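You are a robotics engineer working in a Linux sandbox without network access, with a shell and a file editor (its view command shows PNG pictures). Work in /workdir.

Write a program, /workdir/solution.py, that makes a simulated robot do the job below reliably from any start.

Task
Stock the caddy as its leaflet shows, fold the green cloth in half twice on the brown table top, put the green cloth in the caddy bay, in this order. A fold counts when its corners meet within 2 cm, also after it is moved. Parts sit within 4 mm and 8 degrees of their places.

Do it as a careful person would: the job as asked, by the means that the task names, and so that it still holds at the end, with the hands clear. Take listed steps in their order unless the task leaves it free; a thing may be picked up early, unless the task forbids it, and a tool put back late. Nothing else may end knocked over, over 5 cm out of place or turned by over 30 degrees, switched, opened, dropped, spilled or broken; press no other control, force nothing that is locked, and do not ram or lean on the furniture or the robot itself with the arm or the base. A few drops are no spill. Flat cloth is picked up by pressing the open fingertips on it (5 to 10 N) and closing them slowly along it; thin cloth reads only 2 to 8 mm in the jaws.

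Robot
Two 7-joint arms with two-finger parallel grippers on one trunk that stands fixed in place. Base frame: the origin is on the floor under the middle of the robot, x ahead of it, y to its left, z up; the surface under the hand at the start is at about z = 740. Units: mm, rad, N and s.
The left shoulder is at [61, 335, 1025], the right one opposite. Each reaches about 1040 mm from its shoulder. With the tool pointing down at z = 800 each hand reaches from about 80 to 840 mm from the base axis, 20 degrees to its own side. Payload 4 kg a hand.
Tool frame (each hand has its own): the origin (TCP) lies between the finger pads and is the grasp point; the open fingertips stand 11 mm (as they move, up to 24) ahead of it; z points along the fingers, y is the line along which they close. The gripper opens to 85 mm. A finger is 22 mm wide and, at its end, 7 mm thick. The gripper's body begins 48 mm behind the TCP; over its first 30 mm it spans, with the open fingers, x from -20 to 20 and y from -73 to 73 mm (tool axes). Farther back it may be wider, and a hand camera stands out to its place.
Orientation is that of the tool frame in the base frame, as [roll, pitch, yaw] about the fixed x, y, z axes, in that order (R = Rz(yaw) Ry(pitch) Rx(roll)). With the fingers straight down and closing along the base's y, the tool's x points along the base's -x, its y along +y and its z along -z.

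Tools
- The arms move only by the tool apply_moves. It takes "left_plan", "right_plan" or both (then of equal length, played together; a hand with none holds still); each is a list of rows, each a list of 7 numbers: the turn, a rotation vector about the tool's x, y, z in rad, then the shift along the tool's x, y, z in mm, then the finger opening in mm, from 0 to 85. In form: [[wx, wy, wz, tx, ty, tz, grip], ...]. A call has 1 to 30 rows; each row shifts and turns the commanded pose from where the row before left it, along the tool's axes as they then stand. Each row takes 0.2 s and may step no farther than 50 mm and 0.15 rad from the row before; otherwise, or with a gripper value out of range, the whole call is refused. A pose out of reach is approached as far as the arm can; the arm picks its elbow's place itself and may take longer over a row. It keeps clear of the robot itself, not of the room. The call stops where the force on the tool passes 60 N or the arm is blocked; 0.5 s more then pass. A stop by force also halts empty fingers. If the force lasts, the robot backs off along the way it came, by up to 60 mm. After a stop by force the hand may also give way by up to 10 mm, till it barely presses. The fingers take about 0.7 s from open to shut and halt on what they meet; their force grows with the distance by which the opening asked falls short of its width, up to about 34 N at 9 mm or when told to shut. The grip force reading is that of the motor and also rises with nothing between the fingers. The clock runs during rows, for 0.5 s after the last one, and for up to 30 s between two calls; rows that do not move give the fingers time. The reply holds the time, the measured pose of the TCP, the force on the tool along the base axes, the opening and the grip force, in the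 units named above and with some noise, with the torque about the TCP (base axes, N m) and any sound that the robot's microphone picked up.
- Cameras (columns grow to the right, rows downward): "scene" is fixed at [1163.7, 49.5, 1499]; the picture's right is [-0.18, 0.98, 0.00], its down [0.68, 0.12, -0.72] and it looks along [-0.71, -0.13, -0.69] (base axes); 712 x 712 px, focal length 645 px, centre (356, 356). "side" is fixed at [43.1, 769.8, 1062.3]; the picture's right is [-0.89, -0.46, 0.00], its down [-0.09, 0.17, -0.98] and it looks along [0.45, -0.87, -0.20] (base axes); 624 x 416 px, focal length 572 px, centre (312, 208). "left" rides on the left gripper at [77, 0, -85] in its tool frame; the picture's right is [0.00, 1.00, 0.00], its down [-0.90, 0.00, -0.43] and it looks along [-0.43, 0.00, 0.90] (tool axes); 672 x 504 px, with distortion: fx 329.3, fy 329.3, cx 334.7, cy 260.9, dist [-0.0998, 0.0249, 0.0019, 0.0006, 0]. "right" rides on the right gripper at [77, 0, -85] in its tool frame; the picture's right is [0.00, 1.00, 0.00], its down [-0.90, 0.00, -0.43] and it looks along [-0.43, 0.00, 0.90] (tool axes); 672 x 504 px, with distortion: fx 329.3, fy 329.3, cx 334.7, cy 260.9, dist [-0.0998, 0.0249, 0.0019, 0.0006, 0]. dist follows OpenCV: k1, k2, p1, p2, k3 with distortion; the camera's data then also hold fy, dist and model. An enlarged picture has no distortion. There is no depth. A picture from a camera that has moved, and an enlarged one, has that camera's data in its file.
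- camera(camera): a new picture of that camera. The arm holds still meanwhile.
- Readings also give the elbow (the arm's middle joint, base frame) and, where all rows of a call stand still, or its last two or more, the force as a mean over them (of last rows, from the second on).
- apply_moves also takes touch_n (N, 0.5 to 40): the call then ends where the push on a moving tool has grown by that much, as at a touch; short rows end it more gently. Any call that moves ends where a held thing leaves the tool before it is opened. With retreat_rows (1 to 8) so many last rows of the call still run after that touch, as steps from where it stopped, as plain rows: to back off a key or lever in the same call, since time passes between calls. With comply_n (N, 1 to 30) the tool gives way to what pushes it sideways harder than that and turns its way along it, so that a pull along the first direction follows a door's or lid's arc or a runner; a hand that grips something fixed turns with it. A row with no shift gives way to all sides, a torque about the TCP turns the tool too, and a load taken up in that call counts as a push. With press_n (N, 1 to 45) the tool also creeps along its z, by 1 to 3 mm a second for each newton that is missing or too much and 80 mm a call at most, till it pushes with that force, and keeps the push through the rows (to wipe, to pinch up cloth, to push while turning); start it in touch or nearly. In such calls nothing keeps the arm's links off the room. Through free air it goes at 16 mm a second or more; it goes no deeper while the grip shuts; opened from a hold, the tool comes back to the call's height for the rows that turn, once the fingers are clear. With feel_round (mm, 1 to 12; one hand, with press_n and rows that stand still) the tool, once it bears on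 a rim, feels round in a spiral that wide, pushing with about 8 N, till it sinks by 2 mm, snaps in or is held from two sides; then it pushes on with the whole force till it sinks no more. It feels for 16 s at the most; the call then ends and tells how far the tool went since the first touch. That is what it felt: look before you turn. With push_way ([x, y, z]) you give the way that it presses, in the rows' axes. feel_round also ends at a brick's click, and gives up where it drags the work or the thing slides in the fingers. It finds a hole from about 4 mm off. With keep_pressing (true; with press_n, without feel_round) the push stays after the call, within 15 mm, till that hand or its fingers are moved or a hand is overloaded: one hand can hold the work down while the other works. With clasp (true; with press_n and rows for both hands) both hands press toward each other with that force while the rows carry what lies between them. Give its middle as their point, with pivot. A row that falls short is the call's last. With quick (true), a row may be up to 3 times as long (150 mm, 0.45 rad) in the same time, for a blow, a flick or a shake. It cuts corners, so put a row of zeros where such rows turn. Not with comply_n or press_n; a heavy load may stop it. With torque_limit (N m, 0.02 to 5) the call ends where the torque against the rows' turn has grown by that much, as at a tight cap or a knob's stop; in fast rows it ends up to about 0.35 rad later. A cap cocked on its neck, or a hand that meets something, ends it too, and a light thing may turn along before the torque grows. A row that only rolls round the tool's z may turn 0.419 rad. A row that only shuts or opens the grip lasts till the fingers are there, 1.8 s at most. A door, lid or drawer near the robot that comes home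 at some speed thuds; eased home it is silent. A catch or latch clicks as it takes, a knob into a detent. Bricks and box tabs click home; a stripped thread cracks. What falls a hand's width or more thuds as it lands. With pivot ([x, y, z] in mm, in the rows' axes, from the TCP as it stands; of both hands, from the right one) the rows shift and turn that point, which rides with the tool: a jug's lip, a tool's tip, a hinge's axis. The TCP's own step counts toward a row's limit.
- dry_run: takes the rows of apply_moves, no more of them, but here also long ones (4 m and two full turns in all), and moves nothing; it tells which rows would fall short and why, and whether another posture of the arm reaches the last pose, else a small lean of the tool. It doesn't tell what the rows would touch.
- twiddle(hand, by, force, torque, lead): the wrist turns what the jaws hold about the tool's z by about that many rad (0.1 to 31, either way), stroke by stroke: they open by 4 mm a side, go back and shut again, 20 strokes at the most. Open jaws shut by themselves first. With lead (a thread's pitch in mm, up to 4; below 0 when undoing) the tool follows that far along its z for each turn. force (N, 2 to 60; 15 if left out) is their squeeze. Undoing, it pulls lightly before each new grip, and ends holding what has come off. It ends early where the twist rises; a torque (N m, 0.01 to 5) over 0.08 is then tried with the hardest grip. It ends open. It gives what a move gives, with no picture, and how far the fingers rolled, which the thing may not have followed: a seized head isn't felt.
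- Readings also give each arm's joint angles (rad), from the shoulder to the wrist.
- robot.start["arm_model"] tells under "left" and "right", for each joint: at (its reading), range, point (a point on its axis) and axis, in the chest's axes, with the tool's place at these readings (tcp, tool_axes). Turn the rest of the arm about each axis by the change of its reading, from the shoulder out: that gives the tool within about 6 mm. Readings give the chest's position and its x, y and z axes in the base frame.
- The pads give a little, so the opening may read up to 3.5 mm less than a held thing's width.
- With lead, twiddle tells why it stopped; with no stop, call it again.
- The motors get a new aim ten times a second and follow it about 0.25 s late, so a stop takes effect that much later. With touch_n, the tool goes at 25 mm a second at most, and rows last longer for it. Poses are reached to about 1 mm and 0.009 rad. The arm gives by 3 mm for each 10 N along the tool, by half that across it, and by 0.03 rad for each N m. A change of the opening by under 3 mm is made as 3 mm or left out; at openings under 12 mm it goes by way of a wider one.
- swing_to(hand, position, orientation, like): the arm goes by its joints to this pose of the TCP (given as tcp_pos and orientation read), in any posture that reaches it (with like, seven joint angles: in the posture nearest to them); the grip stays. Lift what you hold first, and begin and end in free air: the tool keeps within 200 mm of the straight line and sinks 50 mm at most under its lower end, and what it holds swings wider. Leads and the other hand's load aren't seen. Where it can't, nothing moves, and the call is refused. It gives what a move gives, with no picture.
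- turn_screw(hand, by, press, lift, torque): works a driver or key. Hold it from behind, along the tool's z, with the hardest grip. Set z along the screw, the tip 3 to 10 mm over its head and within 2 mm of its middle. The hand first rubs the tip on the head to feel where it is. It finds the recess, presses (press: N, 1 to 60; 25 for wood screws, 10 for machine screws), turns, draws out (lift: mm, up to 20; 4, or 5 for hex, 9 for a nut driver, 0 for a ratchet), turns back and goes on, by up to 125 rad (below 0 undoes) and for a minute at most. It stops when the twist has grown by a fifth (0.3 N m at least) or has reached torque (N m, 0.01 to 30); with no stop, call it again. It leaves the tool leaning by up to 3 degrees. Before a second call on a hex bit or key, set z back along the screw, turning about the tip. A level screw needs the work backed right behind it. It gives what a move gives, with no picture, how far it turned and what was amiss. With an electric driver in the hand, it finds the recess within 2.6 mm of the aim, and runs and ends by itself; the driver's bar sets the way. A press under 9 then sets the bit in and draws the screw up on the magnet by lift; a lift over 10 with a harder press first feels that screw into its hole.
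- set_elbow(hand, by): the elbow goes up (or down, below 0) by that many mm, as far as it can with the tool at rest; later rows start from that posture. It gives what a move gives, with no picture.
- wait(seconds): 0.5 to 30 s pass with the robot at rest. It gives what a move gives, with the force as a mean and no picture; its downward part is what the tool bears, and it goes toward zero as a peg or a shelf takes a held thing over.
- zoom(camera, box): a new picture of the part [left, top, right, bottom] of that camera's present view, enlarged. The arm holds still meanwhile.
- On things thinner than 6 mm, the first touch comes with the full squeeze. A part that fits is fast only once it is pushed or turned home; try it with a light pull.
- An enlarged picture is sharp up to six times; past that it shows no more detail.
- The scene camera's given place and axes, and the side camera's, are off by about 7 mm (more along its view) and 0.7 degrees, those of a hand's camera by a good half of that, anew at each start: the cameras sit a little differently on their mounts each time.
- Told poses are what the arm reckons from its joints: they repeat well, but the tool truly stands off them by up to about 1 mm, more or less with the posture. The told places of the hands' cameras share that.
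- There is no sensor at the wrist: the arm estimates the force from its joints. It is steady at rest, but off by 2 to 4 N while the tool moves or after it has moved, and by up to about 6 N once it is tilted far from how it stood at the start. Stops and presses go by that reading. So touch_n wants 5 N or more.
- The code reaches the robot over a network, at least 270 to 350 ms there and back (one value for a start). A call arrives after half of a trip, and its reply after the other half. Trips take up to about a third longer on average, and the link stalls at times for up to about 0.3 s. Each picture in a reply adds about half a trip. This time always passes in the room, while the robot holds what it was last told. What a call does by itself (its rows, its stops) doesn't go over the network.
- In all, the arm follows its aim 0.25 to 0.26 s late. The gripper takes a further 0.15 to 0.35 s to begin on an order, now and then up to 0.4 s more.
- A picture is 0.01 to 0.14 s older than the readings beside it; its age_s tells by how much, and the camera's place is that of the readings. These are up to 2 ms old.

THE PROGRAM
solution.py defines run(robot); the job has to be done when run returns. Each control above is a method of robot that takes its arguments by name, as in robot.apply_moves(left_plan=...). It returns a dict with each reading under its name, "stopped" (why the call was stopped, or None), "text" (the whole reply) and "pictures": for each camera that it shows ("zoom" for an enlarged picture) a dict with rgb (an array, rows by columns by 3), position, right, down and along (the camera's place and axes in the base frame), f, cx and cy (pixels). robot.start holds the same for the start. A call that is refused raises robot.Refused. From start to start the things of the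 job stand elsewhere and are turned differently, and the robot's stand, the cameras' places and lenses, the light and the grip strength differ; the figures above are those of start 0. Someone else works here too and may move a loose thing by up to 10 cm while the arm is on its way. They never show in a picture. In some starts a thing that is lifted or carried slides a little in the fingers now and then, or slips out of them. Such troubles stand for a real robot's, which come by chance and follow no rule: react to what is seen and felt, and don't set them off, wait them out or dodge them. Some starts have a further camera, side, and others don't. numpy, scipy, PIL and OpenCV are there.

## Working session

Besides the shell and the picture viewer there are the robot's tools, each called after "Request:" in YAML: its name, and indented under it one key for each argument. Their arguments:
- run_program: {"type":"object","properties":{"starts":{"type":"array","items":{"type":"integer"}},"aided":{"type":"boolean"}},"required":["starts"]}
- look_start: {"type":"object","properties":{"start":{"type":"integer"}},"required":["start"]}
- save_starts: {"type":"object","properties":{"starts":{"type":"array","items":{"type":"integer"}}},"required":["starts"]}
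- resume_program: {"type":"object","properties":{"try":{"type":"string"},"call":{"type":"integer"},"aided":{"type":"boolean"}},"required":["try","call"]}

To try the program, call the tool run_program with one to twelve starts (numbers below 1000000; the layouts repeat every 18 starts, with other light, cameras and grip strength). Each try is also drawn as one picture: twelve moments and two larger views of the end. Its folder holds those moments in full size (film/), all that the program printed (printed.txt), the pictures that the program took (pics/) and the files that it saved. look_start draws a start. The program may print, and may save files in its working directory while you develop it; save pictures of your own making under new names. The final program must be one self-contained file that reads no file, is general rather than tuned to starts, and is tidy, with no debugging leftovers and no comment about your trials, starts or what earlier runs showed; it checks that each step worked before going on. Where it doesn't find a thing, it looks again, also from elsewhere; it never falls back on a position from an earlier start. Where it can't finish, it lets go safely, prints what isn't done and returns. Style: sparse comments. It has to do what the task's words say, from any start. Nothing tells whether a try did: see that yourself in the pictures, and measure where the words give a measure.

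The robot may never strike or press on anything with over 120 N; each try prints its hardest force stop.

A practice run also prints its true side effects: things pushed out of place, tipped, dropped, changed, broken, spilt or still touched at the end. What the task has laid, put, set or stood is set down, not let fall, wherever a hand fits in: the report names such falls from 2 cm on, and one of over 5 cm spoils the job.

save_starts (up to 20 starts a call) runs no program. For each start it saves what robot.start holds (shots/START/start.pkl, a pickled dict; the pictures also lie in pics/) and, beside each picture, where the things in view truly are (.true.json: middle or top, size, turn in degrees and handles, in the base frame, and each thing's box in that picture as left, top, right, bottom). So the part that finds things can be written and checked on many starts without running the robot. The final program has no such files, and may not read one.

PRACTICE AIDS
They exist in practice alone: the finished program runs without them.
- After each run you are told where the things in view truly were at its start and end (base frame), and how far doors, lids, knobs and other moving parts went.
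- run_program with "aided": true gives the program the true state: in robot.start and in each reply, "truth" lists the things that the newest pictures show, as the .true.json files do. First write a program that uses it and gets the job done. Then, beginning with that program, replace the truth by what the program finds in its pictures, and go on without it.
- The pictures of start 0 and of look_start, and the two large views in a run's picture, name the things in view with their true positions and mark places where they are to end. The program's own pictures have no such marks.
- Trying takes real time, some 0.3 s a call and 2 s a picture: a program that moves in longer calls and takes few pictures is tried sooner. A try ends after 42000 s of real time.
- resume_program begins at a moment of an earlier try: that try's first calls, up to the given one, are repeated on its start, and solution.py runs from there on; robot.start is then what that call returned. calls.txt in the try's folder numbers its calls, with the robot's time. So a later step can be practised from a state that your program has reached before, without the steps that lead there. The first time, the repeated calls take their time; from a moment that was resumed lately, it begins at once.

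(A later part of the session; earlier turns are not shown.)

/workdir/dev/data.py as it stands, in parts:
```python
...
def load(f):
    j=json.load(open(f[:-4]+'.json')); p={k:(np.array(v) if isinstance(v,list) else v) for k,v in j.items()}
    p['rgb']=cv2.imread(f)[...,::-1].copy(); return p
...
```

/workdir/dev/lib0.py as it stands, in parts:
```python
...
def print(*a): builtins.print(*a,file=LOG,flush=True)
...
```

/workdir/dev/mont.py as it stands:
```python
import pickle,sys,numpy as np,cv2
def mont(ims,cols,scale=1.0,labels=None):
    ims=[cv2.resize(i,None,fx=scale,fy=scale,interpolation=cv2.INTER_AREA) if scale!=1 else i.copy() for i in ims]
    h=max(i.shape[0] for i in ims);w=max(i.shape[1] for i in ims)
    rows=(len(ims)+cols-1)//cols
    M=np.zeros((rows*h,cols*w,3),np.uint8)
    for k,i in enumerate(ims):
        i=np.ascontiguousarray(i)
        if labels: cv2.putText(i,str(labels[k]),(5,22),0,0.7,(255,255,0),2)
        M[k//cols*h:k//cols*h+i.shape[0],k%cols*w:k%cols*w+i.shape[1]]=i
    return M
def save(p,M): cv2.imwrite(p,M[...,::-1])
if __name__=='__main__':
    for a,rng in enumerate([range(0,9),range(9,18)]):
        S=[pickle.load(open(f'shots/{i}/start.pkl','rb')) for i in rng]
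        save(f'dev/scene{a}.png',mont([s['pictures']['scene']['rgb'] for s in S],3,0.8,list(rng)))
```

```bash
cd /workdir; cat src/g_fold.py
```

```text
# ---------------------------------------------------------------- folding

def edgewise(turn, pitch, skew, roll=0):
    """Axes of a hand that points along `turn` and down by `pitch`, with one finger over the other."""
    return (rotation(turn * Z) @ rotation(pitch * Y) @ rotation(-roll * X) @ rotation(skew * Z)
            @ rotation(-np.pi / 2 * Y) @ attitude(-np.pi / 2))


class Folding:
    """Folds the cloth with its free edges toward the table's front edge, where a finger gets under all layers.

    `away` and `left` are the table's axes; `origin` lies on the front edge, in line with the caddy's left side."""
    SLANT, INSET, ASKEW = 0.17, 40, 0.08

    def __init__(self, rig, stocking):
        self.rig, self.stocking = rig, stocking
        self.origin, self.away, self.left, self.turn, self.place = None, X, Y, 0.0, None

    def point(self, away, left, z):
        return at(self.origin + away * self.away + left * self.left, z)

    def own(self, points):
        return (points - self.origin) @ rotation(self.turn * Z)

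    def note_edge(self, point, normal):
        self.away, self.left, self.turn = normal, np.cross(Z, normal), angle_of(normal)
        corners = [self.stocking.caddy.point(*np.multiply(Caddy.HALF, s), 0) for s in product((-1, 1), repeat=2)]
        self.origin = at(point, 0) + self.left * max((corner - point) @ self.left for corner in corners)

    def find(self, height):
        """Brings the left camera over the cloth and gives its picture."""
        arm = self.rig.left
        places = [at((600, y), TABLE) for y in (150, 400, -100)]
        if self.place is None:
            self.place = spot_cloth(self.rig.fixed_views())
        if arm.grip < 85:
            arm.go(dict(grip=85))
        for _ in range(6):
            place = places[0] if self.place is None else self.place
            view = arm.look_at(place, self.turn + np.pi, height)
            self.place = spot_cloth([view])
            if self.place is None:
                places.append(places.pop(0))
            elif dist(self.place, place) < 45:
                return view
        raise Failed('the cloth was not found')

    def survey(self):
        """Pictures of the flat cloth from three sides set the left camera's mount. Gives a Sheet and the corners."""
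        arm, view = self.rig.left, self.find(470)
        sheet = Sheet(view, self.place)
        views = [arm.look_at(sheet.centre, sheet.turn() + k * np.pi / 2, 470) for k in (1, 3)]
        corners = calibrate_on_cloth([sheet] + [Sheet(v, self.place) for v in views], arm.mount)
        if corners is not None and AIDED(self.rig): note('cloth', (corners - true_corners(self.rig))[:, :2].ravel(), arm.mount * [1, 1, 1, 57, 57, 57])  #dev
        edge = front_edge([view, *views], self.place)
        if corners is None or edge is None:
            raise Mishap("the flat cloth and the table's edge could not be measured")
        self.note_edge(*edge)
        return Sheet(view, self.place), corners

    def measure(self, layers):
        """The folded cloth's outline and corners, once it is seen to have the size that so many layers make."""
        for height in (320, 360, 420):
            sheet = Sheet(self.find(height), self.place, TABLE + 4)
            corners = sheet.corners(self.turn)
            note('seen', layers, sheet.area, self.own(corners)[:, :2].ravel())  #dev
            if np.isfinite(corners).all() and 0.85 < sheet.area * layers / CLOTH.prod() < 1.25:
                return sheet, corners
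        raise Failed(f'the cloth does not lie in {layers} even layers')

    def retried(self, step, tries=4):
        """Runs a step that takes hold of the cloth; after a mishap it lets go and begins it again."""
        for left_over in reversed(range(tries)):
            try:
                return step(left_over)
            except Mishap as mishap:
                note('MISHAP', mishap); self.rig.fixed_views()  #dev
                if not left_over:
                    raise
                self.rig.withdraw()

    def pinch(self, arms, opening, force, still=None):
        """Presses the open fingertips on the cloth and closes them along it; the finger toward `still` stays put."""
        self.rig.play({arm: [[0] * 6 + [opening]] * 3 for arm in arms}, press_n=force)
        widths = [*np.linspace(opening, 12, int((opening - 12) / 6) + 2), 0]
        plans = {}
        for arm in arms:
            side = 0 if still is None else np.sign(arm.axes[:, 1] @ still)
            plans[arm] = [[0, 0, 0, 0, side * (a - b) / 2, tip_reach(a) - tip_reach(b) - 0.01, b]
                          for a, b in zip(widths, widths[1:])] + [[0] * 7] * 3
        self.rig.play(plans, press_n=force)
        for a in arms: note('pinch', a.name, a.position, 'F', a.read('contact_force'), 'w', a.width, a.read('finger_force'))  #dev
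        self.rig.play({arm: [[0, 0, 0, 0, 0, -force, 0]] for arm in arms})

    def check_held(self, arms):
        if min(arm.width for arm in arms) < 1.2:
            raise Mishap('the cloth is not in the jaws')

    def slide(self, start, turn, end, end_turn, layers):
        """Presses the left hand's open fingertips on the cloth and slides it over the table."""
        arm = self.rig.left
        arm.fly(at(start, 830), turn + np.pi, grip=85)
        arm.go(dict(tip=at(start, 760)), dict(tip=at(start, TABLE + layers + 0.5)), step=20)
        self.rig.play({arm: [[0] * 6 + [85]] * 3}, press_n=5)
        note('  slide', end - start, 'z', arm.position[2], arm.read('contact_force'))  #dev
        arm.go(dict(to=at(end, arm.position[2]), yaw=end_turn + np.pi), step=6, turn=0.03, rest=2, press_n=5)
        note('  slid', arm.position - end, arm.read('contact_force'))  #dev
        self.rig.play({arm: [[0, 0, 0, 0, 0, -8, 85]]})
        arm.go(dict(by=60 * Z), step=20)

    def bring_near(self):
        """Draws the flat cloth toward the robot if it lies far out, which also pulls out rucks. Gives the survey."""
        sheet, corners = self.survey()
        spot = (2 * corners[0] + corners[3]) / 3 + 35 * self.away
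        room = self.own(spot)[0] - 60
        if room < 25 or self.rig.right.reaches(at(corners[:2].mean(0) + 40 * self.left, 800), -np.pi / 2):
            return sheet, corners
        self.slide(spot, self.turn, spot - room * self.away, self.turn, 1)
        gaps(self.rig, 'drawn')  #dev
        self.place = self.place - room * self.away
        return self.survey()

    def take_middle(self, _):
        """Both hands pinch the middle line. Gives their poses for laying it down, and where the strip will lie."""
        rig, left, right = self.rig, self.rig.left, self.rig.right
        sheet, corners = self.bring_near()
        across, sides = unit(corners[2:].mean(0) - corners[:2].mean(0)), {left: 1, right: -1}
        middle = corners.mean(0)
        grips = {arm: sheet.edge(middle, s * across) - 32 * s * across for arm, s in sides.items()}
        crease, half = self.point(137, 250 - 137 * self.SLANT, 0), dist(*grips.values()) / 2
        turn = self.turn - self.SLANT
        inward, along = heading(turn), heading(turn + np.pi / 2)
        out = next((out for out in np.arange(0, 0.6, 0.1)
                    if right.reaches(at(grips[right], 800), -np.pi / 2, -out * across)
                    and right.reaches(at(crease - half * along, 800), -np.pi / 2, 0.25 * inward - out * along)), 0.6)
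        outs = {left: 0, right: out}
        note('plan', out, crease)  #dev
        for arm in sides:
            lean = -outs[arm] * across
            arm.fly(arm.pulled_in(at(grips[arm], 860) + 100 * lean, lean), angle_of(-across), lean, grip=40)
        if not all(sheet.unmoved(arm.look(), grips[arm], 170) for arm in sides):
            raise Mishap('the cloth is not where it was')
        rig.go({arm: [dict(tip=at(grips[arm], z + 11 * outs[arm])) for z in (770, 745)] for arm in sides})
        self.pinch(sides, 40, 7)
        self.check_held(sides)
        rig.go({arm: [dict(by=28 * Z)] for arm in sides}, step=25)
        self.check_held(sides)
        path = ((215, 900), (215, 890), (170, 868), (135, 852), (66, 793), (0, 744))
        return {arm: [dict(tip=at(crease - short * inward + s * (half - 11 * outs[arm]) * along, z),
                           yaw=turn - np.pi / 2, lean=0.25 * inward - outs[arm] * along) for short, z in path]
                for arm, s in sides.items()}, crease - 76 * inward

    def first_fold(self):
        """Lifts the middle line till the halves hang together, and lays them down, drawing away from the robot."""
        rig = self.rig
        rig.right.park()
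        paths, self.place = self.retried(self.take_middle)
        rig.go(paths, step=20)
        rig.go({arm: [dict(grip=25)] for arm in paths})
        inward = heading(self.turn - self.SLANT)
        rig.go({arm: [dict(by=35 * Z + 12 * inward), dict(by=60 * Z - 25 * inward)] for arm in paths}, step=35)
        gaps(rig, 'fold1')  #dev
        rig.right.park()
        self.measure(2)

    def bring_out(self, layers, inset, slant, least, most):
        """Slides the folded cloth till its near edge stands out over the table's by `least` to `most`.

        This is measured `inset` from its left end (below 0: from its right). Gives the outline, corners and point."""
        for _ in range(6):
            sheet, corners = self.measure(layers)
            askew = wrap(sheet.turn() - self.turn + slant, np.pi / 2)
            turn = self.turn - slant + askew
            inward, along = heading(turn), heading(turn + np.pi / 2)
            point = sheet.edge(corners[3 if inset > 0 else 0] + 40 * inward - inset * along, -inward)
            overhang = -self.own(point)[0]
            note('  overhang', round(overhang, 1), round(askew, 2))  #dev
            if least < overhang < most and abs(askew) < 0.13:
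                return sheet, corners, point
            lever = max(46, overhang + 20) * inward - np.sign(inset) * 41 * along
            shift = (overhang - (least + most) / 2) * self.away
            self.slide(point + lever, turn, point + shift + rotation(-askew * Z) @ lever, turn - askew, layers)
            gaps(self.rig, 'pushed')  #dev
            self.place = self.place + shift
        raise Failed("the cloth could not be slid over the table's edge")

    def clamp(self, sheet, point, turn, skew):
        """The right hand scoops up the edge that stands out here and shuts on it. Gives the fingertips' place."""
        arm, side = self.rig.right, self.own(point)[1]
        axes = edgewise(turn, 0.45, skew)
        tip = self.point(-1.5 - 11 * abs(axes[:, 0] @ self.away), side, 745.5)

        def lower_finger(back, z, pitch, grip):
            up = rotation(turn * Z) @ rotation(pitch * Y) @ Z
            return dict(tip=at(tip - back * self.away, z) + grip / 2 * up, axes=edgewise(turn, pitch, skew), grip=grip)

        arm.fly(arm.pulled_in(at(tip - 30 * self.away, CRUISE + 30)), turn - np.pi / 2, grip=85)
        if not sheet.unmoved(arm.look(), point, 110):
            raise Mishap('the cloth is not where it was')
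        arm.go(lower_finger(50, 765, 0.85, 85), lower_finger(43, 704, 0.58, 85))
        arm.go(lower_finger(8, 704, 0.45, 85), step=12)
        arm.look()  #dev
        # The finger keeps off the table's lip until it has risen past it.
        arm.go(lower_finger(7, 714, 0.45, 85), lower_finger(3, 720, 0.45, 85),
               *[lower_finger(2, 743 - 0.45 * max(grip - 30, 0), 0.45, grip) for grip in range(78, 11, -6)],
               dict(tip=tip, grip=0), rest=5)
        note('  jaws', arm.width, arm.read('finger_force'), arm.read('contact_force'), arm.position + 24 * arm.axes[:, 2] - tip, AIDED(self.rig) and self.own(true_corners(self.rig))[:, :2].ravel(), self.own(tip))  #dev
        gaps(self.rig, 'clamped'); arm.look()  #dev
        self.check_held([arm])
        return tip

    def take_end(self, _):
        """The right hand clamps the strip's two right corners, the left pinches that end. Gives their way across."""
        left, right, inset = self.rig.left, self.rig.right, 41
        sheet, corners, point = self.bring_out(2, -24, self.SLANT, 12, 38)
        across, middle = unit(corners[3] - corners[0]), (corners[0] + corners[3]) / 2
        inward = np.cross(across, Z)
        turn, skew = angle_of(inward), -0.42 if corners[3][1] < 230 else -0.55
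        crease = sheet.edge(corners[0] + 60 * across + 20 * inward, inward)
        held = sheet.edge(crease - 20 * inward + 100 * across, -across) + inset * across
        start = held - (inset + 21) / 2 * across
        left.fly(at(start + 40 * inward + 240 * across, 930), turn + np.pi, grip=inset + 21)
        tip = self.clamp(sheet, point, turn, skew)
        left.go(dict(to=at(start, 830)), dict(tip=at(start, 749), lean=-0.04 * across))
        self.pinch([left], inset + 21, 10, across)
        left.look()  #dev
        self.check_held([left, right])
        self.place = corners[3] + 76 * inward - 91 * across
        paths = {left: [], right: []}
        arc = ((0.05, 27, -0.05, 0.25), (0.225, 82, 0, 0.9), (0.425, 118, 0, 1.5), (0.575, 118, 0.24, 2),
               (0.8, 75, 0.48, 2.6), (0.96, 27, 0.6, 3), (1, 14, 0.6, np.pi))
        for share, z, lean, roll in arc:
            # The top layers settle a little toward the robot, and the pinched end a little short.
            shifts = [share * ((2 * (middle - p) @ across + extra) * across + 5 * inward)
                      for p, extra in ((held, 19), (tip, -2))]
            paths[left].append(dict(tip=at(held + shifts[0], 743 + z), lean=lean * across))
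            paths[right].append(dict(tip=at(tip + shifts[1], 745 + 1.12 * z),
                                     axes=edgewise(turn, 0.45 + 0.2 * np.sin(roll), skew, roll)))
        return paths, turn

    def second_fold(self):
        """Turns the strip's right end over onto its left end."""
        rig, left, right = self.rig, self.rig.left, self.rig.right
        paths, turn = self.retried(self.take_end)
        across = heading(turn + np.pi / 2)
        rig.go(paths, step=20)
        gaps(rig, 'down')  #dev
        left.go(dict(grip=20))
        left.go(dict(by=35 * across + 15 * Z), dict(by=10 * across + 100 * Z), step=15)
        right.go(dict(grip=16, by=2 * Z), rest=2)
        right.go(dict(by=-38 * right.axes[:, 2]), step=10)
        gaps(rig, 'fold2'); right.look()  #dev
        up = self.point(-10, 70 - self.origin[1], 880)
        right.go(dict(by=60 * Z),
                 *[dict(tip=up, axes=edgewise(turn, 1.35 - 0.17 * k, 0, 0.7 * k)) for k in (3, 2, 1, 0)])
        right.park()
        self.measure(4)

    def take_pile(self, left_over):
        """The right hand clamps all four layers near the corners. Gives the fingertips' place and the hand's skew."""
        arm, more = self.rig.right, 3 * (left_over < 3)
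        sheet, _, point = self.bring_out(4, self.INSET, 0, 21 + more, 31 + more)
        self.rig.left.park()
        skew = np.arcsin(max(point[1] - 170, self.stocking.caddy.bay[0] - self.INSET - 570, 0) / 334)
        tip = self.clamp(sheet, point, self.turn, skew)
        # Four layers read about 4 mm, a little less in a harder grip.
        if left_over and not 4.5 - arm.read('finger_force') / 40 < arm.width < 7.5:
            raise Mishap('the four layers are not flat in the jaws')
        return tip, skew

    def stow(self):
        """Lets the pile hang from its free edges, turns it along the bay, and draws it in over the right wall."""
        arm, length, high = self.rig.right, 127, 252 - 0.75 * self.INSET
        rig = self.rig  #dev
        tip, skew = self.retried(self.take_pile)
        side = self.own(tip)[1]
        flap(rig, 'clamp')  #dev

        def hold(tip, tilt, turn):
            return dict(tip=tip, axes=edgewise(turn, np.pi / 2 - tilt, skew))

        def over_bay(left, z, tilt, share):
            caddy = self.stocking.caddy
            along = wrap(caddy.pose[2], np.pi)
            place = caddy.bay + rotation(along * Z) @ [share * (81 - self.INSET), left, z]
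            return hold(place, tilt, along - np.pi / 2 - self.ASKEW)

        arm.go(*[hold(self.point(0.9 * length * (1 - np.cos(a)), side, 746 + (length + 5) * np.sin(a)),
                      min(1.65 - a, 1.1), self.turn) for a in np.linspace(0.2, 1.5, 6)], step=20)
        start, entry = self.point(0.85 * length, side, Caddy.FLOOR + high), over_bay(170, high, 0.1, 0.3)
        arm.go(hold(start + 0.1 * (entry['tip'] - start), 0.1, self.turn), step=20, rest=3)
        gaps(rig, 'hung'); flap(rig, 'hung')  #dev
        arm.go(entry, step=25, turn=0.1, rest=3)
        arm.go(over_bay(-122, high, 0.1, 0.3), step=25, rest=3)
        self.check_held([arm])
        self.stocking.follow([arm.look()])
        gaps(rig, 'over'); flap(rig, 'over'); peek(rig, self.stocking.caddy.bay + 100 * Z, 190)  #dev
        path = ((-122, high, 0.1, 0.3), (-122, 160, 0.1, 0.3), (-90, 125, 0.25, 0.5), (-50, 95, 0.45, 0.7),
                (0, 63, 0.55, 0.9), (50, 32, 0.55, 1), (length - 84, 14, 0.55, 1))
        arm.go(*[over_bay(*p) for p in path], step=15)
        gaps(rig, 'laid'); flap(rig, 'laid'); note('  force', arm.read('contact_force')); peek(rig, self.stocking.caddy.bay + 100 * Z, 190)  #dev
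        arm.go(dict(grip=22), rest=2)
        arm.go(dict(by=-35 * arm.axes[:, 2]), dict(by=10 * Y + 70 * Z), step=12)
        gaps(rig, 'bay')  #dev
        arm.go(dict(grip=85))
        self.check_stowed()

    def check_stowed(self):
        caddy = self.stocking.caddy
        sheet = Sheet(self.rig.right.look_at(caddy.bay, np.pi, 320), caddy.bay, Caddy.FLOOR + 8)
        own = caddy.own(sheet.points) - caddy.own(caddy.bay)
        inside = (abs(own[:, :2]) < np.add([(Caddy.BAY[1] - Caddy.BAY[0]) / 2, Caddy.BAY[2]], 5)).all(1).mean()
        note('inbay', sheet.area, round(inside, 3), own.min(0), own.max(0))  #dev
        if inside < 0.95 or not 0.7 < 4 * sheet.area / CLOTH.prod() < 1.25:
            raise Failed('the cloth does not lie neatly in the bay')
```

```bash
cd /workdir; for f in t62 t63 t64 t65 t66 t67 t68 t69 t70 t71 t72; do echo "=== $f"; cat dev/$f.py | head -60; done; echo; cat dev/chk.py; cat dev/x17.py; cat dev/build.sh dev/final.sh; ls runs | tail -8; ls runs/046* | head -30
```

```text
=== t62
import sys,re,ast; sys.path.insert(0,'dev')
from data import *
np.set_printoptions(precision=0,suppress=True,linewidth=220)
def rep(C,A):
    D=(C-C[2:].mean(0))@A
    return np.r_[D[:2].mean(0)[:2],max(np.linalg.norm(a-b) for a in C for b in C)]
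for pat in sys.argv[1:]:
  for r in sorted(glob.glob(f'runs/{pat}_*')):
    L=open(r+'/log.txt').read(); var=re.search(r'VAR.*',L); var=var[0][4:60] if var else ''
    m1=re.search(r'fold1 (\[\[.*?\]\])',L)
    if 'fold2 ' not in L: print(r[5:],var,'no fold2'); continue
    C1=np.array(ast.literal_eval(m1[1]),float)
    ac=(C1[2:].mean(0)-C1[:2].mean(0)); ac[2]=0; ac/=np.linalg.norm(ac); A=np.array([np.cross(ac,[0,0,1]),ac,[0,0,1]]).T
    Ab=np.array([[0,-1,0],[1,0,0],[0,0,1]]).T; out=[]
    for tag,c in re.findall(r'^(down|fold2|pushed|clamped|laid|bay) (\[\[.*?\]\])',L[L.index('\ndown '):],re.M):
        out.append(f"{tag[:4]}{rep(np.array(ast.literal_eval(c),float),A if tag in('down','fold2') else np.eye(3) if tag in('pushed','clamped') else Ab)}")
    print(r[-3:],var,' '.join(out).replace('.',''))
=== t63
import sys,re,ast; sys.path.insert(0,'dev')
from data import *
np.set_printoptions(precision=1,suppress=True,linewidth=220)
R=[]
num=lambda s:np.array(s.split(),float)
for pat in sys.argv[1:]:
  for r in sorted(glob.glob(f'runs/{pat}_*')):
    L=open(r+'/log.txt').read()
    if '\nfold2 ' not in L: continue
    L=L[L.index('\nfold1 '):L.index('\nfold2 ')+200]
    st=[(t,np.array(ast.literal_eval(c),float)) for t,c in re.findall(r'^(fold1|pushed|clamped|down|fold2) (\[\[.*?\]\])',L,re.M)]
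    st=st[:[t for t,_ in st].index('fold2')+1]
    if [t for t,_ in st].count('clamped')>1: continue
    pre,cl,dn,f2=[c for _,c in st[-4:]]
    j=re.search(r'jaws.*\[([^\]]*)\] \[([^\]]*)\]\n',L); own=num(j[1]).reshape(4,2); tip=num(j[2])[:2]
    seen=num(re.findall(r'seen 2 \d+ \[([^\]]*)\]',L[:L.index('jaws')])[-1]).reshape(4,2)
    o=(cl[:,:2]+0.5*np.sign(cl[:,:2])*0-own).mean(0)
    ac=(pre[2:].mean(0)-pre[:2].mean(0))[:2]; ac/=np.linalg.norm(ac); A=np.array([[ac[1],-ac[0]],ac]).T
    P=pre[:,:2]-o
    e0=(seen[0]-P[:2].mean(0))@A; e3=(seen[3]-P[2:].mean(0))@A
    sh=(cl-pre)[:2,:2].mean(0)@A; bt=(f2-pre)[2:,:2].mean(0)@A
    out=(f2[:2].mean(0)-f2[2:].mean(0))[:2]@A; d=(dn[:2].mean(0)-dn[2:].mean(0))[:2]@A
    oh=float(re.findall(r'overhang (\S+)',L[:L.index('jaws')])[-1])
    print(r[5:8],r[-3:],'oh',oh,'z',pre[:2,2],'e0',e0,'e3',e3,'clamp',sh,'bottom',bt,'down',d,'out',out,'resid',round(out[1]-e0[1]-e3[1]+bt[1],1))
    R.append([oh,*e0,*e3,*sh,*bt,*d,*out,out[1]-e0[1]-e3[1]])
R=np.array(R); print(R.mean(0)); print(R.std(0)); print(np.corrcoef(R.T)[12].round(2)*100)
=== t64
import sys; sys.path.insert(0,'dev')
from data import *
g=src(); g['note']=lambda *a:None; globals().update(g)
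np.set_printoptions(precision=1,suppress=True,linewidth=220)
for run in ('042_start366','042_start367','042_start371'):
    F=sorted(glob.glob(f'runs/{run}/pics/*left.png'))
    for f in F[1:3]:
        v=View(load(f),None,85); p=spot_cloth([v]); s=Sheet(v,p); C=s.corners(s.turn())
        if not np.isfinite(C).all(): continue
        def prof(a,b,sign):
            d=unit(b-a); n=np.cross(Z,d)*sign
            return np.array([(s.edge(a+(b-a)*t-40*n,n)-a)@n for t in np.linspace(0.05,0.95,11)])
        print(f[-30:], 'right',prof(C[0],C[1],-1),'left',prof(C[3],C[2],1)); print('     near',prof(C[0],C[3],1),'far',prof(C[1],C[2],-1), 'centroid',s.centre-C.mean(0))
=== t65
import sys; sys.path.insert(0,'dev')
from data import *
g=src(); g['note']=lambda *a:None; globals().update(g)
ims=[];lab=[]
for r in sorted(glob.glob(f'runs/{sys.argv[1]}_*')):
    for f in sorted(glob.glob(r+'/pics/*left.png'))[4:]:
        v=View(load(f),None,85); p=spot_cloth([v])
        if p is None or v.told[2]<1000: continue
        try: s=Sheet(v,p,744)
        except Exception: continue
        if 24000<s.area<36000: break
    else: continue
    a,b=np.meshgrid(np.arange(120,-120,-0.55),np.arange(120,-120,-0.55),indexing='ij')
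    im=v.sample(at(s.centre,746)+a[...,None]*X+b[...,None]*Y).astype(np.uint8).copy()
    cv2.line(im,(5,425),(41,425),(255,255,0),2)
    ims.append(im); lab.append(r[-3:])
save('dev/a.png',mont(ims,4,1,lab))
=== t66
import sys; sys.path.insert(0,'dev')
from data import *
g=src(); g['note']=lambda *a:None; globals().update(g)
np.set_printoptions(precision=1,suppress=True,linewidth=220)
END={int(l.split()[0]):np.array(l.split()[13:25],float).reshape(4,3) for l in open('dev/r042.txt')}
R=[]
for r in sorted(glob.glob(f'runs/042_*')):
    last=None
    for f in sorted(glob.glob(r+'/pics/*left.png'))[4:]:
        v=View(load(f),None,85); p=spot_cloth([v])
        if p is None or v.told[2]<1000: continue
        try: s=Sheet(v,p,744)
        except Exception: continue
        if 47000<s.area<70000: last=s
        if 24000<s.area<36000 and last: break
    s=last; C=s.corners(0); across=unit(C[3]-C[0]); middle=(C[0]+C[3])/2; inward=np.cross(across,Z)
    E=np.array([[(s.edge(middle+d*inward,k*across)-middle)@across for d in (40,60,80,100,120)] for k in (1,-1)])
    c=END[int(r[-3:])]; a=0.2; top=(c[:2].mean(0)-c[2:].mean(0)); 
    R.append([E[:,1:].mean(),(s.centre-middle)@across,top@heading(a),top@heading(a+np.pi/2)])
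    print(r[-3:],E[0],E[1],'len',round(dist(C[0],C[3]),1),np.array(R[-1]))
R=np.array(R); print(R.mean(0),R.std(0)); print(np.corrcoef(R.T).round(2)*100)
=== t67
import sys,re,ast; sys.path.insert(0,'dev')
from data import *
g=src(); g['note']=lambda *a:None; globals().update(g)
ims=[];lab=[]
for r in sorted(glob.glob(f'runs/{sys.argv[1]}_*')):
    L=open(r+'/log.txt').read(); m=re.search(rf'NADIR {sys.argv[2]} (\d+) (\[.*\])',L)
    if not m: continue
    K=kept(r[5:]); k=K[int(m[1])]; P=np.array(ast.literal_eval(m[2]))
    v=View(k['pic'],k['mount'],85)
    a,b=np.meshgrid(np.arange(50,-50,-0.25),np.arange(50,-50,-0.25),indexing='ij')
    im=v.sample(at(P,752 if sys.argv[2]=='table' else 765)+a[...,None]*X+b[...,None]*Y).astype(np.uint8).copy()
    cv2.line(im,(5,390),(85,390),(255,255,0),2)
    ims.append(im); lab.append(r[-3:]+' '+re.search(r'VAR.*',L)[0][4:])
save('dev/a.png',mont(ims,4,1,lab))
=== t68
import sys,re,ast; sys.path.insert(0,'dev')
from data import *
g=src(); g['note']=lambda *a:None; globals().update(g)
ims=[];lab=[]
for r in sorted(glob.glob(f'runs/{sys.argv[1]}_*')):
    L=open(r+'/log.txt').read(); m=re.search(rf'NADIR bay (\d+) (\[.*\])',L)
    if not m: continue
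    K=kept(r[5:]); k=K[int(m[1])-1]
    v=View(k['pic'],k['mount'],85)
    cells=grid((300,-600),(900,0),3,752); gr=largest((v.sample(cells,v.tone('green'))*v.shows(cells))>0.5); M=cells[gr>0].mean(0)
    a,b=np.meshgrid(np.arange(120,-120,-0.6),np.arange(120,-120,-0.6),indexing='ij')
    im=v.sample(at(M,752)-a[...,None]*Y+b[...,None]*X).astype(np.uint8).copy()
    cv2.line(im,(5,390),(38,390),(255,255,0),2)
    ims.append(im); lab.append(r[-3:]+' '+re.search(r'VAR.*',L)[0][4:])
save('dev/a.png',mont(ims,4,1,lab))
=== t69
import sys; sys.path.insert(0,'dev')
from data import *
K=kept('043_start380')
for i in (5,6,7,8):
    k=K[i]; t=k['truth']['blue caddy']; print(i,k['time'],k['pos'],k['width'],{a:t[a] for a in t if a in('centre','turn','yaw','turn_deg')}, k['truth']['filler tub']['centre'])
print(K[7]['truth']['blue caddy'].keys())
save('dev/a.png',mont([K[i]['pic']['rgb'] for i in (6,7)],2,1,['6','7']))
=== t70
import sys; sys.path.insert(0,'dev')
from data import *
g=src(); g['note']=lambda *a:None; globals().update(g)
def dense(grip):
    tip,half=tip_reach(grip),grip/2
    prof=np.array([(11,half+8,tip),(11,half+11,tip-18),(12,half+16,tip-35),(16,half+27,tip-48),(20,63+grip/8,-52),(20,63+grip/8,-80)])
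    prof=np.vstack([np.linspace(a,b,20) for a,b in zip(prof,prof[1:])])
    pts=[(x*w,y*s,z) for x in(-1,0,1) for y in(-1,1) for w,s,z in prof]
    pts+=[(*p[:2],z) for p in 45*ring(24) for z in(-80,-120)]+[(x,y,-72) for x in(45,65,95) for y in(-46,-23,0,23,46)]
    return np.array(pts)
for skew in (0,0.2,0.4,0.6):
  for left in (39,45,50):
    out=[]
    for grip in (0,22):
        A=edgewise(-np.pi/2-0.08,np.pi/2-0.55,skew); tip=np.array([41,left,Caddy.FLOOR+14])
        P=tip-A[:,2]*24+dense(grip)@A.T
        dy=np.maximum(Caddy.BAY[2]-P[:,1],P[:,1]-Caddy.HALF[1]).clip(0); dz=(P[:,2]-Caddy.RIM).clip(0)
        out.append(np.hypot(dy,dz).min())
    print(skew,left,np.round(out,1))
=== t71
import sys,re; sys.path.insert(0,'dev')
from data import *
for r in sorted(glob.glob('runs/038_*')+glob.glob('runs/043_*')+glob.glob('runs/030_*')):
    K=pickle.load(open(r+'/kept.pkl','rb')); L=open(r+'/log.txt').read()
    if 'inbay' not in L: continue
    j=max(i for i,k in enumerate(K) if k['hand']=='right' and k['width']<8)
    c=lambda k:np.array(k['truth']['blue caddy']['centre'][:2])
    A=K[j]['axes']; skew=np.arcsin(abs(A[2,0]))
    print(r[5:],int(r[-3:])%18,'skew %.2f'%skew,'before stow',c(K[j])-c(K[0]),'in stow',c(K[-1])-c(K[j]),re.search(r'force (\[.*\])',L[L.rindex('\nlaid'):])[1])
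=== t72
import sys; sys.path.insert(0,'dev')
from data import *
r=sys.argv[1]; lo,hi=int(sys.argv[2]),int(sys.argv[3])
F=[f for f in sorted(glob.glob(f'runs/{r}/pics/*right.png')) if lo<=int(os.path.basename(f)[:3])<=hi and load(f)['position'][2]<1045]
print(len(F))
save('dev/a.png',mont([cv2.resize(load(f)['rgb'],(224,168),interpolation=cv2.INTER_AREA) for f in F],7,1,[os.path.basename(f)[:3] for f in F]))

import numpy as np,sys,itertools
for line in open(sys.argv[1]):
    v=list(map(float,line.split())); n=int(v[0]); cx,cy,turn=v[1:4]; P=np.array(v[4:13]).reshape(3,3); C=np.array(v[13:25]).reshape(4,3)
    a=np.radians(turn+90); R=np.array([[np.cos(a),-np.sin(a)],[np.sin(a),np.cos(a)]])
    own=(P[:,:2]-[cx,cy])@R; off=np.linalg.norm(own-[[-127.6,60.1],[-127.3,-6],[-127.6,-62]],axis=1)
    print(n,'seat',off.round(1),'z',P[:,2]-[767,800,779],'corners',round(max(np.linalg.norm(p-q) for p,q in itertools.combinations(C,2)),1))
_run = run
def run(robot):
    k = layout(Rig(robot)); Folding.OVER, Folding.IN = ((6, 5), (9, 7))[k % 2]; Folding.SQUARE = (0, 0.15, 0.3)[k % 3]
    note('VAR', k, Folding.OVER, Folding.IN, Folding.SQUARE)
    _run(robot)
#!/bin/bash
# build.sh exp.py : dev build
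cd /workdir; cat src/[a-y]_*.py dev/shim.py "$@" > solution.py; python3 -m pyflakes solution.py 2>/dev/null | head; python3 -c "compile(open('solution.py').read(),'s','exec')"
#!/bin/bash
cd /workdir; cat src/[a-y]_*.py | grep -v '#dev$' | sed 's/except Mishap as mishap:/except Mishap:/' > ${1:-solution.py}; python3 -m pyflakes ${1:-solution.py}; python3 -c "compile(open('${1:-solution.py}').read(),'s','exec')"; wc -l ${1:-solution.py}
046_start429
046_start430
046_start431
046_start432
046_start433
046_start434
046_start435
046_start437
runs/046_start421:
calls.txt
film
film.png
pics
printed.txt
solution.py

runs/046_start423:
calls.txt
film
film.png
pics
printed.txt
solution.py

runs/046_start424:
calls.txt
film
film.png
pics
printed.txt
solution.py

runs/046_start425:
calls.txt
film
film.png
pics
printed.txt
```

```bash
cd /workdir; cat src/d_sheet.py; cat src/h_main.py; diff dev/g_fold_043.py src/g_fold.py
```

```text
# ---------------------------------------------------------------- the cloth

CLOTH = np.array([305.0, 365.0])


def disc(radius):
    return cv2.getStructuringElement(cv2.MORPH_ELLIPSE, (2 * radius + 1,) * 2)


def largest(mask):
    """The mask's largest patch, without holes."""
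    contours = cv2.findContours(mask.astype(np.uint8), cv2.RETR_EXTERNAL, cv2.CHAIN_APPROX_NONE)[0]
    patch = np.zeros(mask.shape, np.uint8)
    return cv2.drawContours(patch, [max(contours, key=cv2.contourArea)], -1, 1, -1) if contours else patch


def spot_cloth(views):
    """The middle of the green that the pictures show on the table, or None."""
    cells = grid((280, -600), (1000, 750), 4, TABLE)
    green = sum(v.sample(cells, v.tone('green')) * v.shows(cells) for v in views) > 0.5
    patch = cells[largest(cv2.morphologyEx(green.astype(np.uint8), cv2.MORPH_CLOSE, disc(2))) > 0]
    return patch.mean(0) if len(patch) > 300 else None


class Sheet:
    """The cloth's outline in one picture, laid on the height z: a point for each square millimetre."""

    def __init__(self, view, around, z=TABLE + 1.5):
        cells = grid(around - 380, around + 380, 1, z)
        shown = view.shows(cells)
        green = (view.sample(cells, view.tone('green')) > 0.5) & shown
        green = largest(cv2.morphologyEx(cv2.morphologyEx(green.astype(np.uint8), cv2.MORPH_CLOSE, disc(5)),
                                         cv2.MORPH_OPEN, disc(2)))
        if green.sum() < 3000:
            raise Mishap('the cloth is not in view')
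        # A pale stripe may run along the edge; it is less red than the table.
        red, near = view.sample(cells, view.hues[0]), cv2.dilate(green, disc(6)) > 0
        table = np.percentile(red[(cv2.dilate(green, disc(14)) > 0) & ~near & shown], 70)
        pale = (red < table - 0.17) & (view.sample(cells, view.hues[1]) < 0.05) & near & shown
        self.view, self.cells, self.mask = view, cells, largest(pale | (green > 0))
        self.points = cells[self.mask > 0]
        self.centre, self.area = self.points.mean(0), len(self.points)

    def edge(self, origin, way):
        """Where the line from the origin along `way` leaves the cloth."""
        offsets = self.points - origin
        along = (offsets @ way)[abs(offsets @ np.cross(Z, way)) < 8]
        if len(along) < 200:
            raise Mishap('the cloth lies oddly')
        return origin + way * (np.sort(along)[-48:].mean() + 1.5)

    def unmoved(self, view, near, radius):
        """Whether a later picture shows the outline still in its place round that point."""
        close = (np.linalg.norm((self.cells - near)[..., :2], axis=-1) < radius) & view.shows(self.cells)
        green = view.sample(self.cells, view.tone('green'))
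        inner, outer = (change(self.mask, disc(8)) != change(self.mask, disc(20)) for change in (cv2.erode, cv2.dilate))
        note('  unmoved', (inner & close).sum(), green[inner & close].mean(), green[outer & close].mean())  #dev
        return green[inner & close].sum() > 0.8 * (inner & close).sum() > 400 and green[outer & close].mean() < 0.1

    def turn(self):
        """The direction of the sides that run most nearly away from the robot."""
        return wrap(np.radians(cv2.minAreaRect(self.points[:, :2].astype(np.float32))[2]), np.pi / 2)

    def corners(self, turn):
        """Near right, far right, far left and near left; NaN for one that is hidden."""
        found = []
        for way in (heading(turn + np.pi / 4 * k) for k in (-3, -1, 1, 3)):
            corner = self.points[np.argpartition(self.points @ way, -100)[-100:]].mean(0) + 6 * way
            found.append(corner if self.view.shows(corner + 9 * ring(8)).all() else np.full(3, np.nan))
        return np.array(found)


def sound_corners(corners):
    """The flat cloth's corners, with one that is hidden or rucked up rebuilt from the rest. None if they don't fit."""
    sides = np.roll(corners, -1, 0) - corners
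    misfit = np.nan_to_num(abs(np.linalg.norm(sides, axis=1) - np.tile(CLOTH, 2)), nan=99)
    if np.all(misfit < 9):
        return corners
    loose = [k for k in range(4) if misfit[k - 3] < 9 and misfit[k - 2] < 9]
    if not loose:
        return None
    k, corners = min(loose, key=lambda k: abs(sides[k - 3] @ sides[k - 2])), corners.copy()
    corners[k] = corners[k - 1] + corners[k - 3] - corners[k - 2]
    return corners


def calibrate_on_cloth(sheets, mount):
    """Sets the camera's `mount` so that its pictures of the flat cloth agree. Gives the corners, or None."""
    turn = sheets[0].turn()
    rays = [s.view.local(s.corners(turn)) for s in sheets]

    def lifted(x):
        seen = np.array([s.view.lift(r, TABLE + 1.5, x) for s, r in zip(sheets, rays)])
        return seen, np.nansum(seen, 0) / np.where(np.isfinite(seen).any(0), np.isfinite(seen).sum(0), np.nan)

    def misses(x):
        seen, corners = lifted(x)
        sides = np.linalg.norm(corners - np.roll(corners, -1, 0), axis=1) - np.tile(CLOTH, 2)
        return np.nan_to_num(np.r_[(seen - corners)[..., :2].ravel(), sides, x / MOUNT_SPREAD * 0.7])

    x = least_squares(misses, mount, loss='soft_l1', x_scale=MOUNT_SPREAD).x
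    fit = least_squares(misses, x, loss='cauchy', x_scale=MOUNT_SPREAD)
    seen, corners = lifted(fit.x)
    if (np.linalg.norm(seen - corners, axis=-1) < 3).sum() < 8:
        return None
    mount[:] = fit.x
    return sound_corners(corners)


def front_edge(views, cloth):
    """The table's edge between the cloth and the robot, a line that all views show: a point on it, and its normal."""
    best = (0, None, None)
    for turn in np.arange(-0.12, 0.121, 0.006):
        cells = at(cloth, 0) + grid((-380, -200), (-100, 200), 1, TABLE)[:, ::5] @ rotation(turn * Z).T
        scores = []
        for view in views:
            shades, shown = view.sample(cells, view.shades), view.shows(cells)
            brown = (view.sample(cells, view.hues[0]) > 0.08)[4:] & shown[4:] & shown[:-4]
            change = np.minimum(np.linalg.norm(shades[4:] - shades[:-4], axis=-1), 20)
            scores.append((change * brown).mean(1))
        score = np.prod(scores, 0)
        k = np.argmax(score)
        if score[k] > best[0]:
            near = slice(max(k - 4, 0), k + 5)
            best = (score[k], np.average(cells[2:-2, 40][near], 0, score[near]), heading(turn))
    note('  edge', round(best[0] ** (1 / 3), 1), best[1], best[2] * 57)  #dev
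    return best[1:] if best[0] > 5 ** len(views) else None



def run(robot):
    rig = Rig(robot)
    stocking = Stocking(rig)
    folding = Folding(rig, stocking)
    steps = {'find the caddy': stocking.survey,
             **{f'seat the {part.name}': partial(stocking.stock, part) for part in stocking.parts},
             'fold the cloth once': folding.first_fold, 'fold it again': folding.second_fold,
             'lay it in the bay': folding.stow}
    for number, step in enumerate(steps.values()):
        note('STEP', list(steps)[number], 't', rig.reading['time_s'], 'wall', round(time.time() - T0))  #dev
        try:
            step()
        except Exception as failure:
            import traceback; note('ERR', repr(failure), traceback.format_exc()); rig.fixed_views()  #dev
            print(f'Stopped, because {failure}. Not done: {", ".join(list(steps)[number:])}.')
            break
    try:
        rig.withdraw()
    except Failed as failure:
        print(f'The hands could not be parked, because {failure}.')
15,16c15
<     SLANT, INSET = 0.17, 40
<     OVER, IN, SQUARE = 6, 5, 0
---
>     SLANT, INSET, ASKEW = 0.17, 40, 0.08
20,21c19
<         self.origin, self.away, self.left, self.turn = None, X, Y, 0.0
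<         self.place, self.two_layers = None, None
---
>         self.origin, self.away, self.left, self.turn, self.place = None, X, Y, 0.0, None
223,225d220
<         ends = [sheet.edge(middle + depth * inward, s * across) for depth in (60, 80, 100, 120) for s in (1, -1)]
<         note('  middle', (np.mean(ends, 0) - middle) @ across)  #dev
<         middle = np.mean(ends, 0) + (self.OVER / 2 - 9.4) * across
231d225
<         self.two_layers = min(right.width, 2.8)
242,243c236,237
<             shifts = [share * ((2 * (middle - p) @ across + extra) * across + self.IN * inward)
<                       for p, extra in ((held, 15), (tip, -5))]
---
>             shifts = [share * ((2 * (middle - p) @ across + extra) * across + 5 * inward)
>                       for p, extra in ((held, 19), (tip, -2))]
266d259
<         nadir(left, self.measure(4)[1][2] - 10 * Y - 5 * X, np.pi, 'NADIR table')  #dev
270c263
<         arm, more = self.rig.right, 3 * (3 - left_over)
---
>         arm, more = self.rig.right, 3 * (left_over < 3)
275c268,269
<         if left_over and not 1.3 < arm.width - self.two_layers < 5:
---
>         # Four layers read about 4 mm, a little less in a harder grip.
>         if left_over and not 4.5 - arm.read('finger_force') / 40 < arm.width < 7.5:
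293c287,288
<             return hold(caddy.bay + rotation(along * Z) @ [share * (81 - self.INSET), left, z], tilt, along - np.pi / 2 - self.SQUARE)
---
>             place = caddy.bay + rotation(along * Z) @ [share * (81 - self.INSET), left, z]
>             return hold(place, tilt, along - np.pi / 2 - self.ASKEW)
306c301
<                 (0, 63, 0.55, 0.9), (45, 32, 0.55, 1), (length - 88, 14, 0.55, 1))
---
>                 (0, 63, 0.55, 0.9), (50, 32, 0.55, 1), (length - 84, 14, 0.55, 1))
320d314
<         nadir(self.rig.right, sheet.corners(0)[1] - 10 * X, np.pi, 'NADIR bay')  #dev
```

```bash
cd /workdir; python3 dev/t64.py; python3 dev/t65.py 046; cat dev/data.py; cat dev/shim.py; python3 -c "
import json,glob
f=sorted(glob.glob('shots/*/pics/*scene.true.json'))[0]; t=json.load(open(f)); print(f); print(json.dumps([x for x in (t if isinstance(t,list) else t.get('things',t)) if 'cloth' in json.dumps(x)],indent=0)[:1500])"
```

```text
042_start366/pics/074_left.png right [  0.2  -5.5 -12.1 -15.4 -13.6 -10.8  -9.9 -10.5  -8.9  -4.9  -0.2] left [ 1.5  2.   4.   8.7 13.  13.1  9.   3.4  0.8  1.1  1.5]
     near [  0.6  -2.9  -7.8  -8.4  -7.7  -8.6 -10.9 -12.1 -11.2  -4.6   0.5] far [ 0.6 -0.4 -1.9  0.8  6.   9.9  9.6  5.8  2.3  1.7  1.9] centroid [4.9 7.2 0. ]
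042_start366/pics/077_left.png right [  0.1  -5.3 -12.2 -15.6 -13.7 -10.9  -9.7 -10.4  -8.9  -4.7   0. ] left [ 1.3  1.5  3.9  8.7 13.1 12.6  9.   2.9  0.3  1.1  1.4]
     near [  0.2  -3.4  -8.5  -9.   -8.1  -8.8 -11.4 -12.8 -11.2  -4.7   0.3] far [ 0.5 -0.5 -2.1  0.7  6.   9.8  9.7  5.5  2.2  2.1  1.8] centroid [5.2 7.1 0. ]
042_start367/pics/073_left.png right [  0.2  -5.1 -11.9 -15.1 -13.2 -10.6  -9.6 -10.1  -9.   -4.9  -0.1] left [ 1.4  2.   3.7  8.4 12.8 12.7  8.9  3.1  0.9  1.4  1.2]
     near [  0.6  -3.   -8.   -9.3  -7.9  -8.8 -11.4 -12.9 -11.7  -5.6  -0.2] far [ 0.8 -0.8 -2.1  0.5  5.8  9.4  9.1  5.1  1.8  1.4  1.5] centroid [5.  6.9 0. ]
042_start367/pics/076_left.png right [ -0.1  -5.5 -12.3 -15.6 -13.6 -10.9  -9.9 -10.9  -9.1  -5.   -0.2] left [ 1.4  1.7  3.9  8.6 12.9 12.5  8.8  3.2  1.4  1.5  1.6]
     near [  0.3  -3.   -7.8  -8.7  -7.5  -8.5 -10.9 -12.7 -11.1  -4.7   0.3] far [ 0.5 -0.4 -2.   0.4  5.8  9.6  9.4  5.4  1.9  1.7  1.8] centroid [5.  7.1 0. ]
042_start371/pics/074_left.png right [  0.4  -5.3 -12.  -15.2 -13.3 -10.5  -9.6 -10.4  -9.   -4.8   0. ] left [ 1.3  1.5  3.9  8.7 12.9 12.7  9.3  3.2  0.9  1.4  1.6]
     near [  0.8  -2.8  -8.1  -8.8  -7.9  -8.7 -11.2 -12.5 -11.2  -4.7   0.5] far [ 0.7 -0.6 -2.1  1.1  6.3  9.8  9.5  5.5  2.   1.7  1.7] centroid [3.9 7.6 0. ]
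042_start371/pics/077_left.png right [  0.3  -5.3 -12.  -15.6 -13.5 -10.6  -9.6 -10.5  -9.3  -4.9  -0.2] left [ 1.1  1.5  3.7  8.6 13.  12.5  8.7  3.   0.9  1.5  1.7]
     near [  0.2  -2.9  -8.2  -9.   -7.8  -8.8 -11.1 -12.7 -11.3  -4.6   0.3] far [ 0.7 -0.4 -2.   0.7  6.2  9.6  9.5  5.6  2.1  1.9  1.9] centroid [4.1 7.5 0. ]
import json,glob,pickle,numpy as np,cv2,sys,os
np.set_printoptions(precision=2,suppress=True,linewidth=200)
sys.path.insert(0,'/workdir/dev')
from mont import mont,save
def src(*names):
    g={}
    for f in sorted(glob.glob('/workdir/src/[a-y]_*.py')):
        if not names or os.path.basename(f)[0] in names: exec(compile(open(f).read(),f,'exec'),g)
    return g
def truth(i):
    T={}
    for f in sorted(glob.glob(f'/workdir/shots/{i}/pics/*.true.json')):
        for t in json.load(open(f))['things']: T[t['name']]=t
    return T
def start(i): return pickle.load(open(f'/workdir/shots/{i}/start.pkl','rb'))
def load(f):
    j=json.load(open(f[:-4]+'.json')); p={k:(np.array(v) if isinstance(v,list) else v) for k,v in j.items()}
    p['rgb']=cv2.imread(f)[...,::-1].copy(); return p
def kept(run):
    K=pickle.load(open(f'/workdir/runs/{run}/kept.pkl','rb'))
    F=[f for f in sorted(glob.glob(f'/workdir/runs/{run}/pics/*.png')) if '/000_' not in f and (f.endswith('left.png') or f.endswith('right.png'))]
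    for k,f in zip(K,F): k['pic']['rgb']=cv2.imread(f)[...,::-1].copy(); k['file']=f
    return K[:len(F)]
# ---- dev shim
import builtins, time, pickle
np.set_printoptions(precision=1, suppress=True, linewidth=200)
LOG = open('log.txt', 'w'); T0 = time.time(); KEPT = []; _TR = {}
def note(*a): builtins.print(*a, file=LOG, flush=True)
def TRUTH(rig):
    for t in rig.reading.get('truth') or []: _TR[t['name']] = t
    return _TR
def keep(arm, picture):
    KEPT.append(dict(hand=arm.name, pic={k: v for k, v in picture.items() if k != 'rgb'}, mount=arm.mount.copy(), width=arm.width,
                     pos=arm.position, axes=arm.axes, time=arm.rig.reading['time_s'], truth={k: v for k, v in TRUTH(arm.rig).items() if 'mailer' not in k}))
    pickle.dump(KEPT, open('kept.pkl', 'wb'))
def told(rig, part, foot, tag):
    t = TRUTH(rig).get(part.name)
    if t: note('  ', tag, part.name[:6], 'pic', len(KEPT) - 1, 'err', None if foot is None else foot + part.axis * part.height / 2 - t['centre'], 'tilt', t.get('tilt'), 't', rig.reading['time_s'])
LAY={0: [440, 133, 1047], 1: [513, 178, 1006], 2: [452, 84, 1089], 3: [518, 167, 1016], 4: [451, 91, 1085], 5: [507, 197, 997], 6: [376, 18, 991], 7: [498, 218, 982], 8: [450, 91, 1073], 9: [456, 56, 983], 10: [453, 77, 1071], 11: [376, -6, 1084], 12: [534, 100, 1018], 13: [375, 29, 1032], 14: [512, 181, 1012], 15: [432, 159, 1090], 16: [453, 82, 1039], 17: [376, 10, 1022]}
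def layout(robot):
    p=np.array(robot.start['left_tcp_pos']); return min(LAY,key=lambda k:np.linalg.norm(p-LAY[k]))
def true_corners(rig): return np.array(TRUTH(rig)['green cloth']['own_corners'])
def gaps(rig, tag):
    if 'green cloth' not in TRUTH(rig): return note(tag, 't', rig.reading['time_s'])
    C = true_corners(rig); t = TRUTH(rig)['green cloth']
    note(tag, C.astype(int).tolist(), np.array([np.linalg.norm(C[i]-C[j]) for i, j in [(0,1),(3,2),(0,3),(1,2),(0,2),(1,3)]]).round().astype(int), t['top_z'], t['lies_open'], 't', rig.reading['time_s'], 'wall', round(time.time()-T0))
def peek(rig, P, half=170, cam='scene'):
    pic = rig.robot.start['pictures'].get(cam)
    if pic is None: return
    v = View(pic); u = v.project(P); k = half * v.focal[0] / v.local(P)[2]; H, W = pic['rgb'].shape[:2]
    box = [int(max(0, u[0]-k)), int(max(0, u[1]-k)), int(min(W, u[0]+k)), int(min(H, u[1]+k))]
    if box[2] - box[0] > 20 and box[3] - box[1] > 20: rig.robot.zoom(camera=cam, box=box)
CAD = {0:(570,-308),1:(617,-214),2:(559,-338),3:(586,-272),4:(513,-364),5:(610,-221),6:(521,-358),7:(538,-224),8:(556,-333),9:(604,-321),10:(553,-318),11:(550,-361),12:(587,-319),13:(600,-366),14:(668,-265),15:(571,-253),16:(568,-298),17:(545,-367)}
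def layout(rig): return min(CAD, key=lambda k: dist(CAD[k], TRUTH(rig)['blue caddy']['centre']))
def AIDED(rig): return 'green cloth' in TRUTH(rig)
def nadir(arm, p, yaw, tag):
    if not np.isfinite(p).all(): return
    arm.fly(arm.pulled_in(at(p, TABLE + 135) + 77 * heading(yaw)), yaw); arm.look(); note(tag, len(KEPT) - 1, p.round(1).tolist())
def flap(rig, tag):
    if AIDED(rig):
        arm = rig.right; note('FLAP', tag, ((true_corners(rig) - arm.position) @ arm.axes - 24 * Z).round().astype(int).tolist())
shots/0/pics/000_scene.true.json
[
{
"name": "green cloth",
"centre": [
547.0,
122.0,
741.0
],
"corners": [
[
394.0,
298.0,
741.0
],
[
386.0,
-67.0,
741.0
],
[
691.0,
-67.0,
741.0
],
[
699.0,
298.0,
741.0
]
],
"top_z": 743.0,
"own_corners": [
[
386.0,
-67.0,
741.0
],
[
691.0,
-67.0,
741.0
],
[
699.0,
298.0,
741.0
],
[
394.0,
298.0,
741.0
]
],
"lies_open": 1.0,
"box": [
334,
358,
613,
562
]
}
]
```

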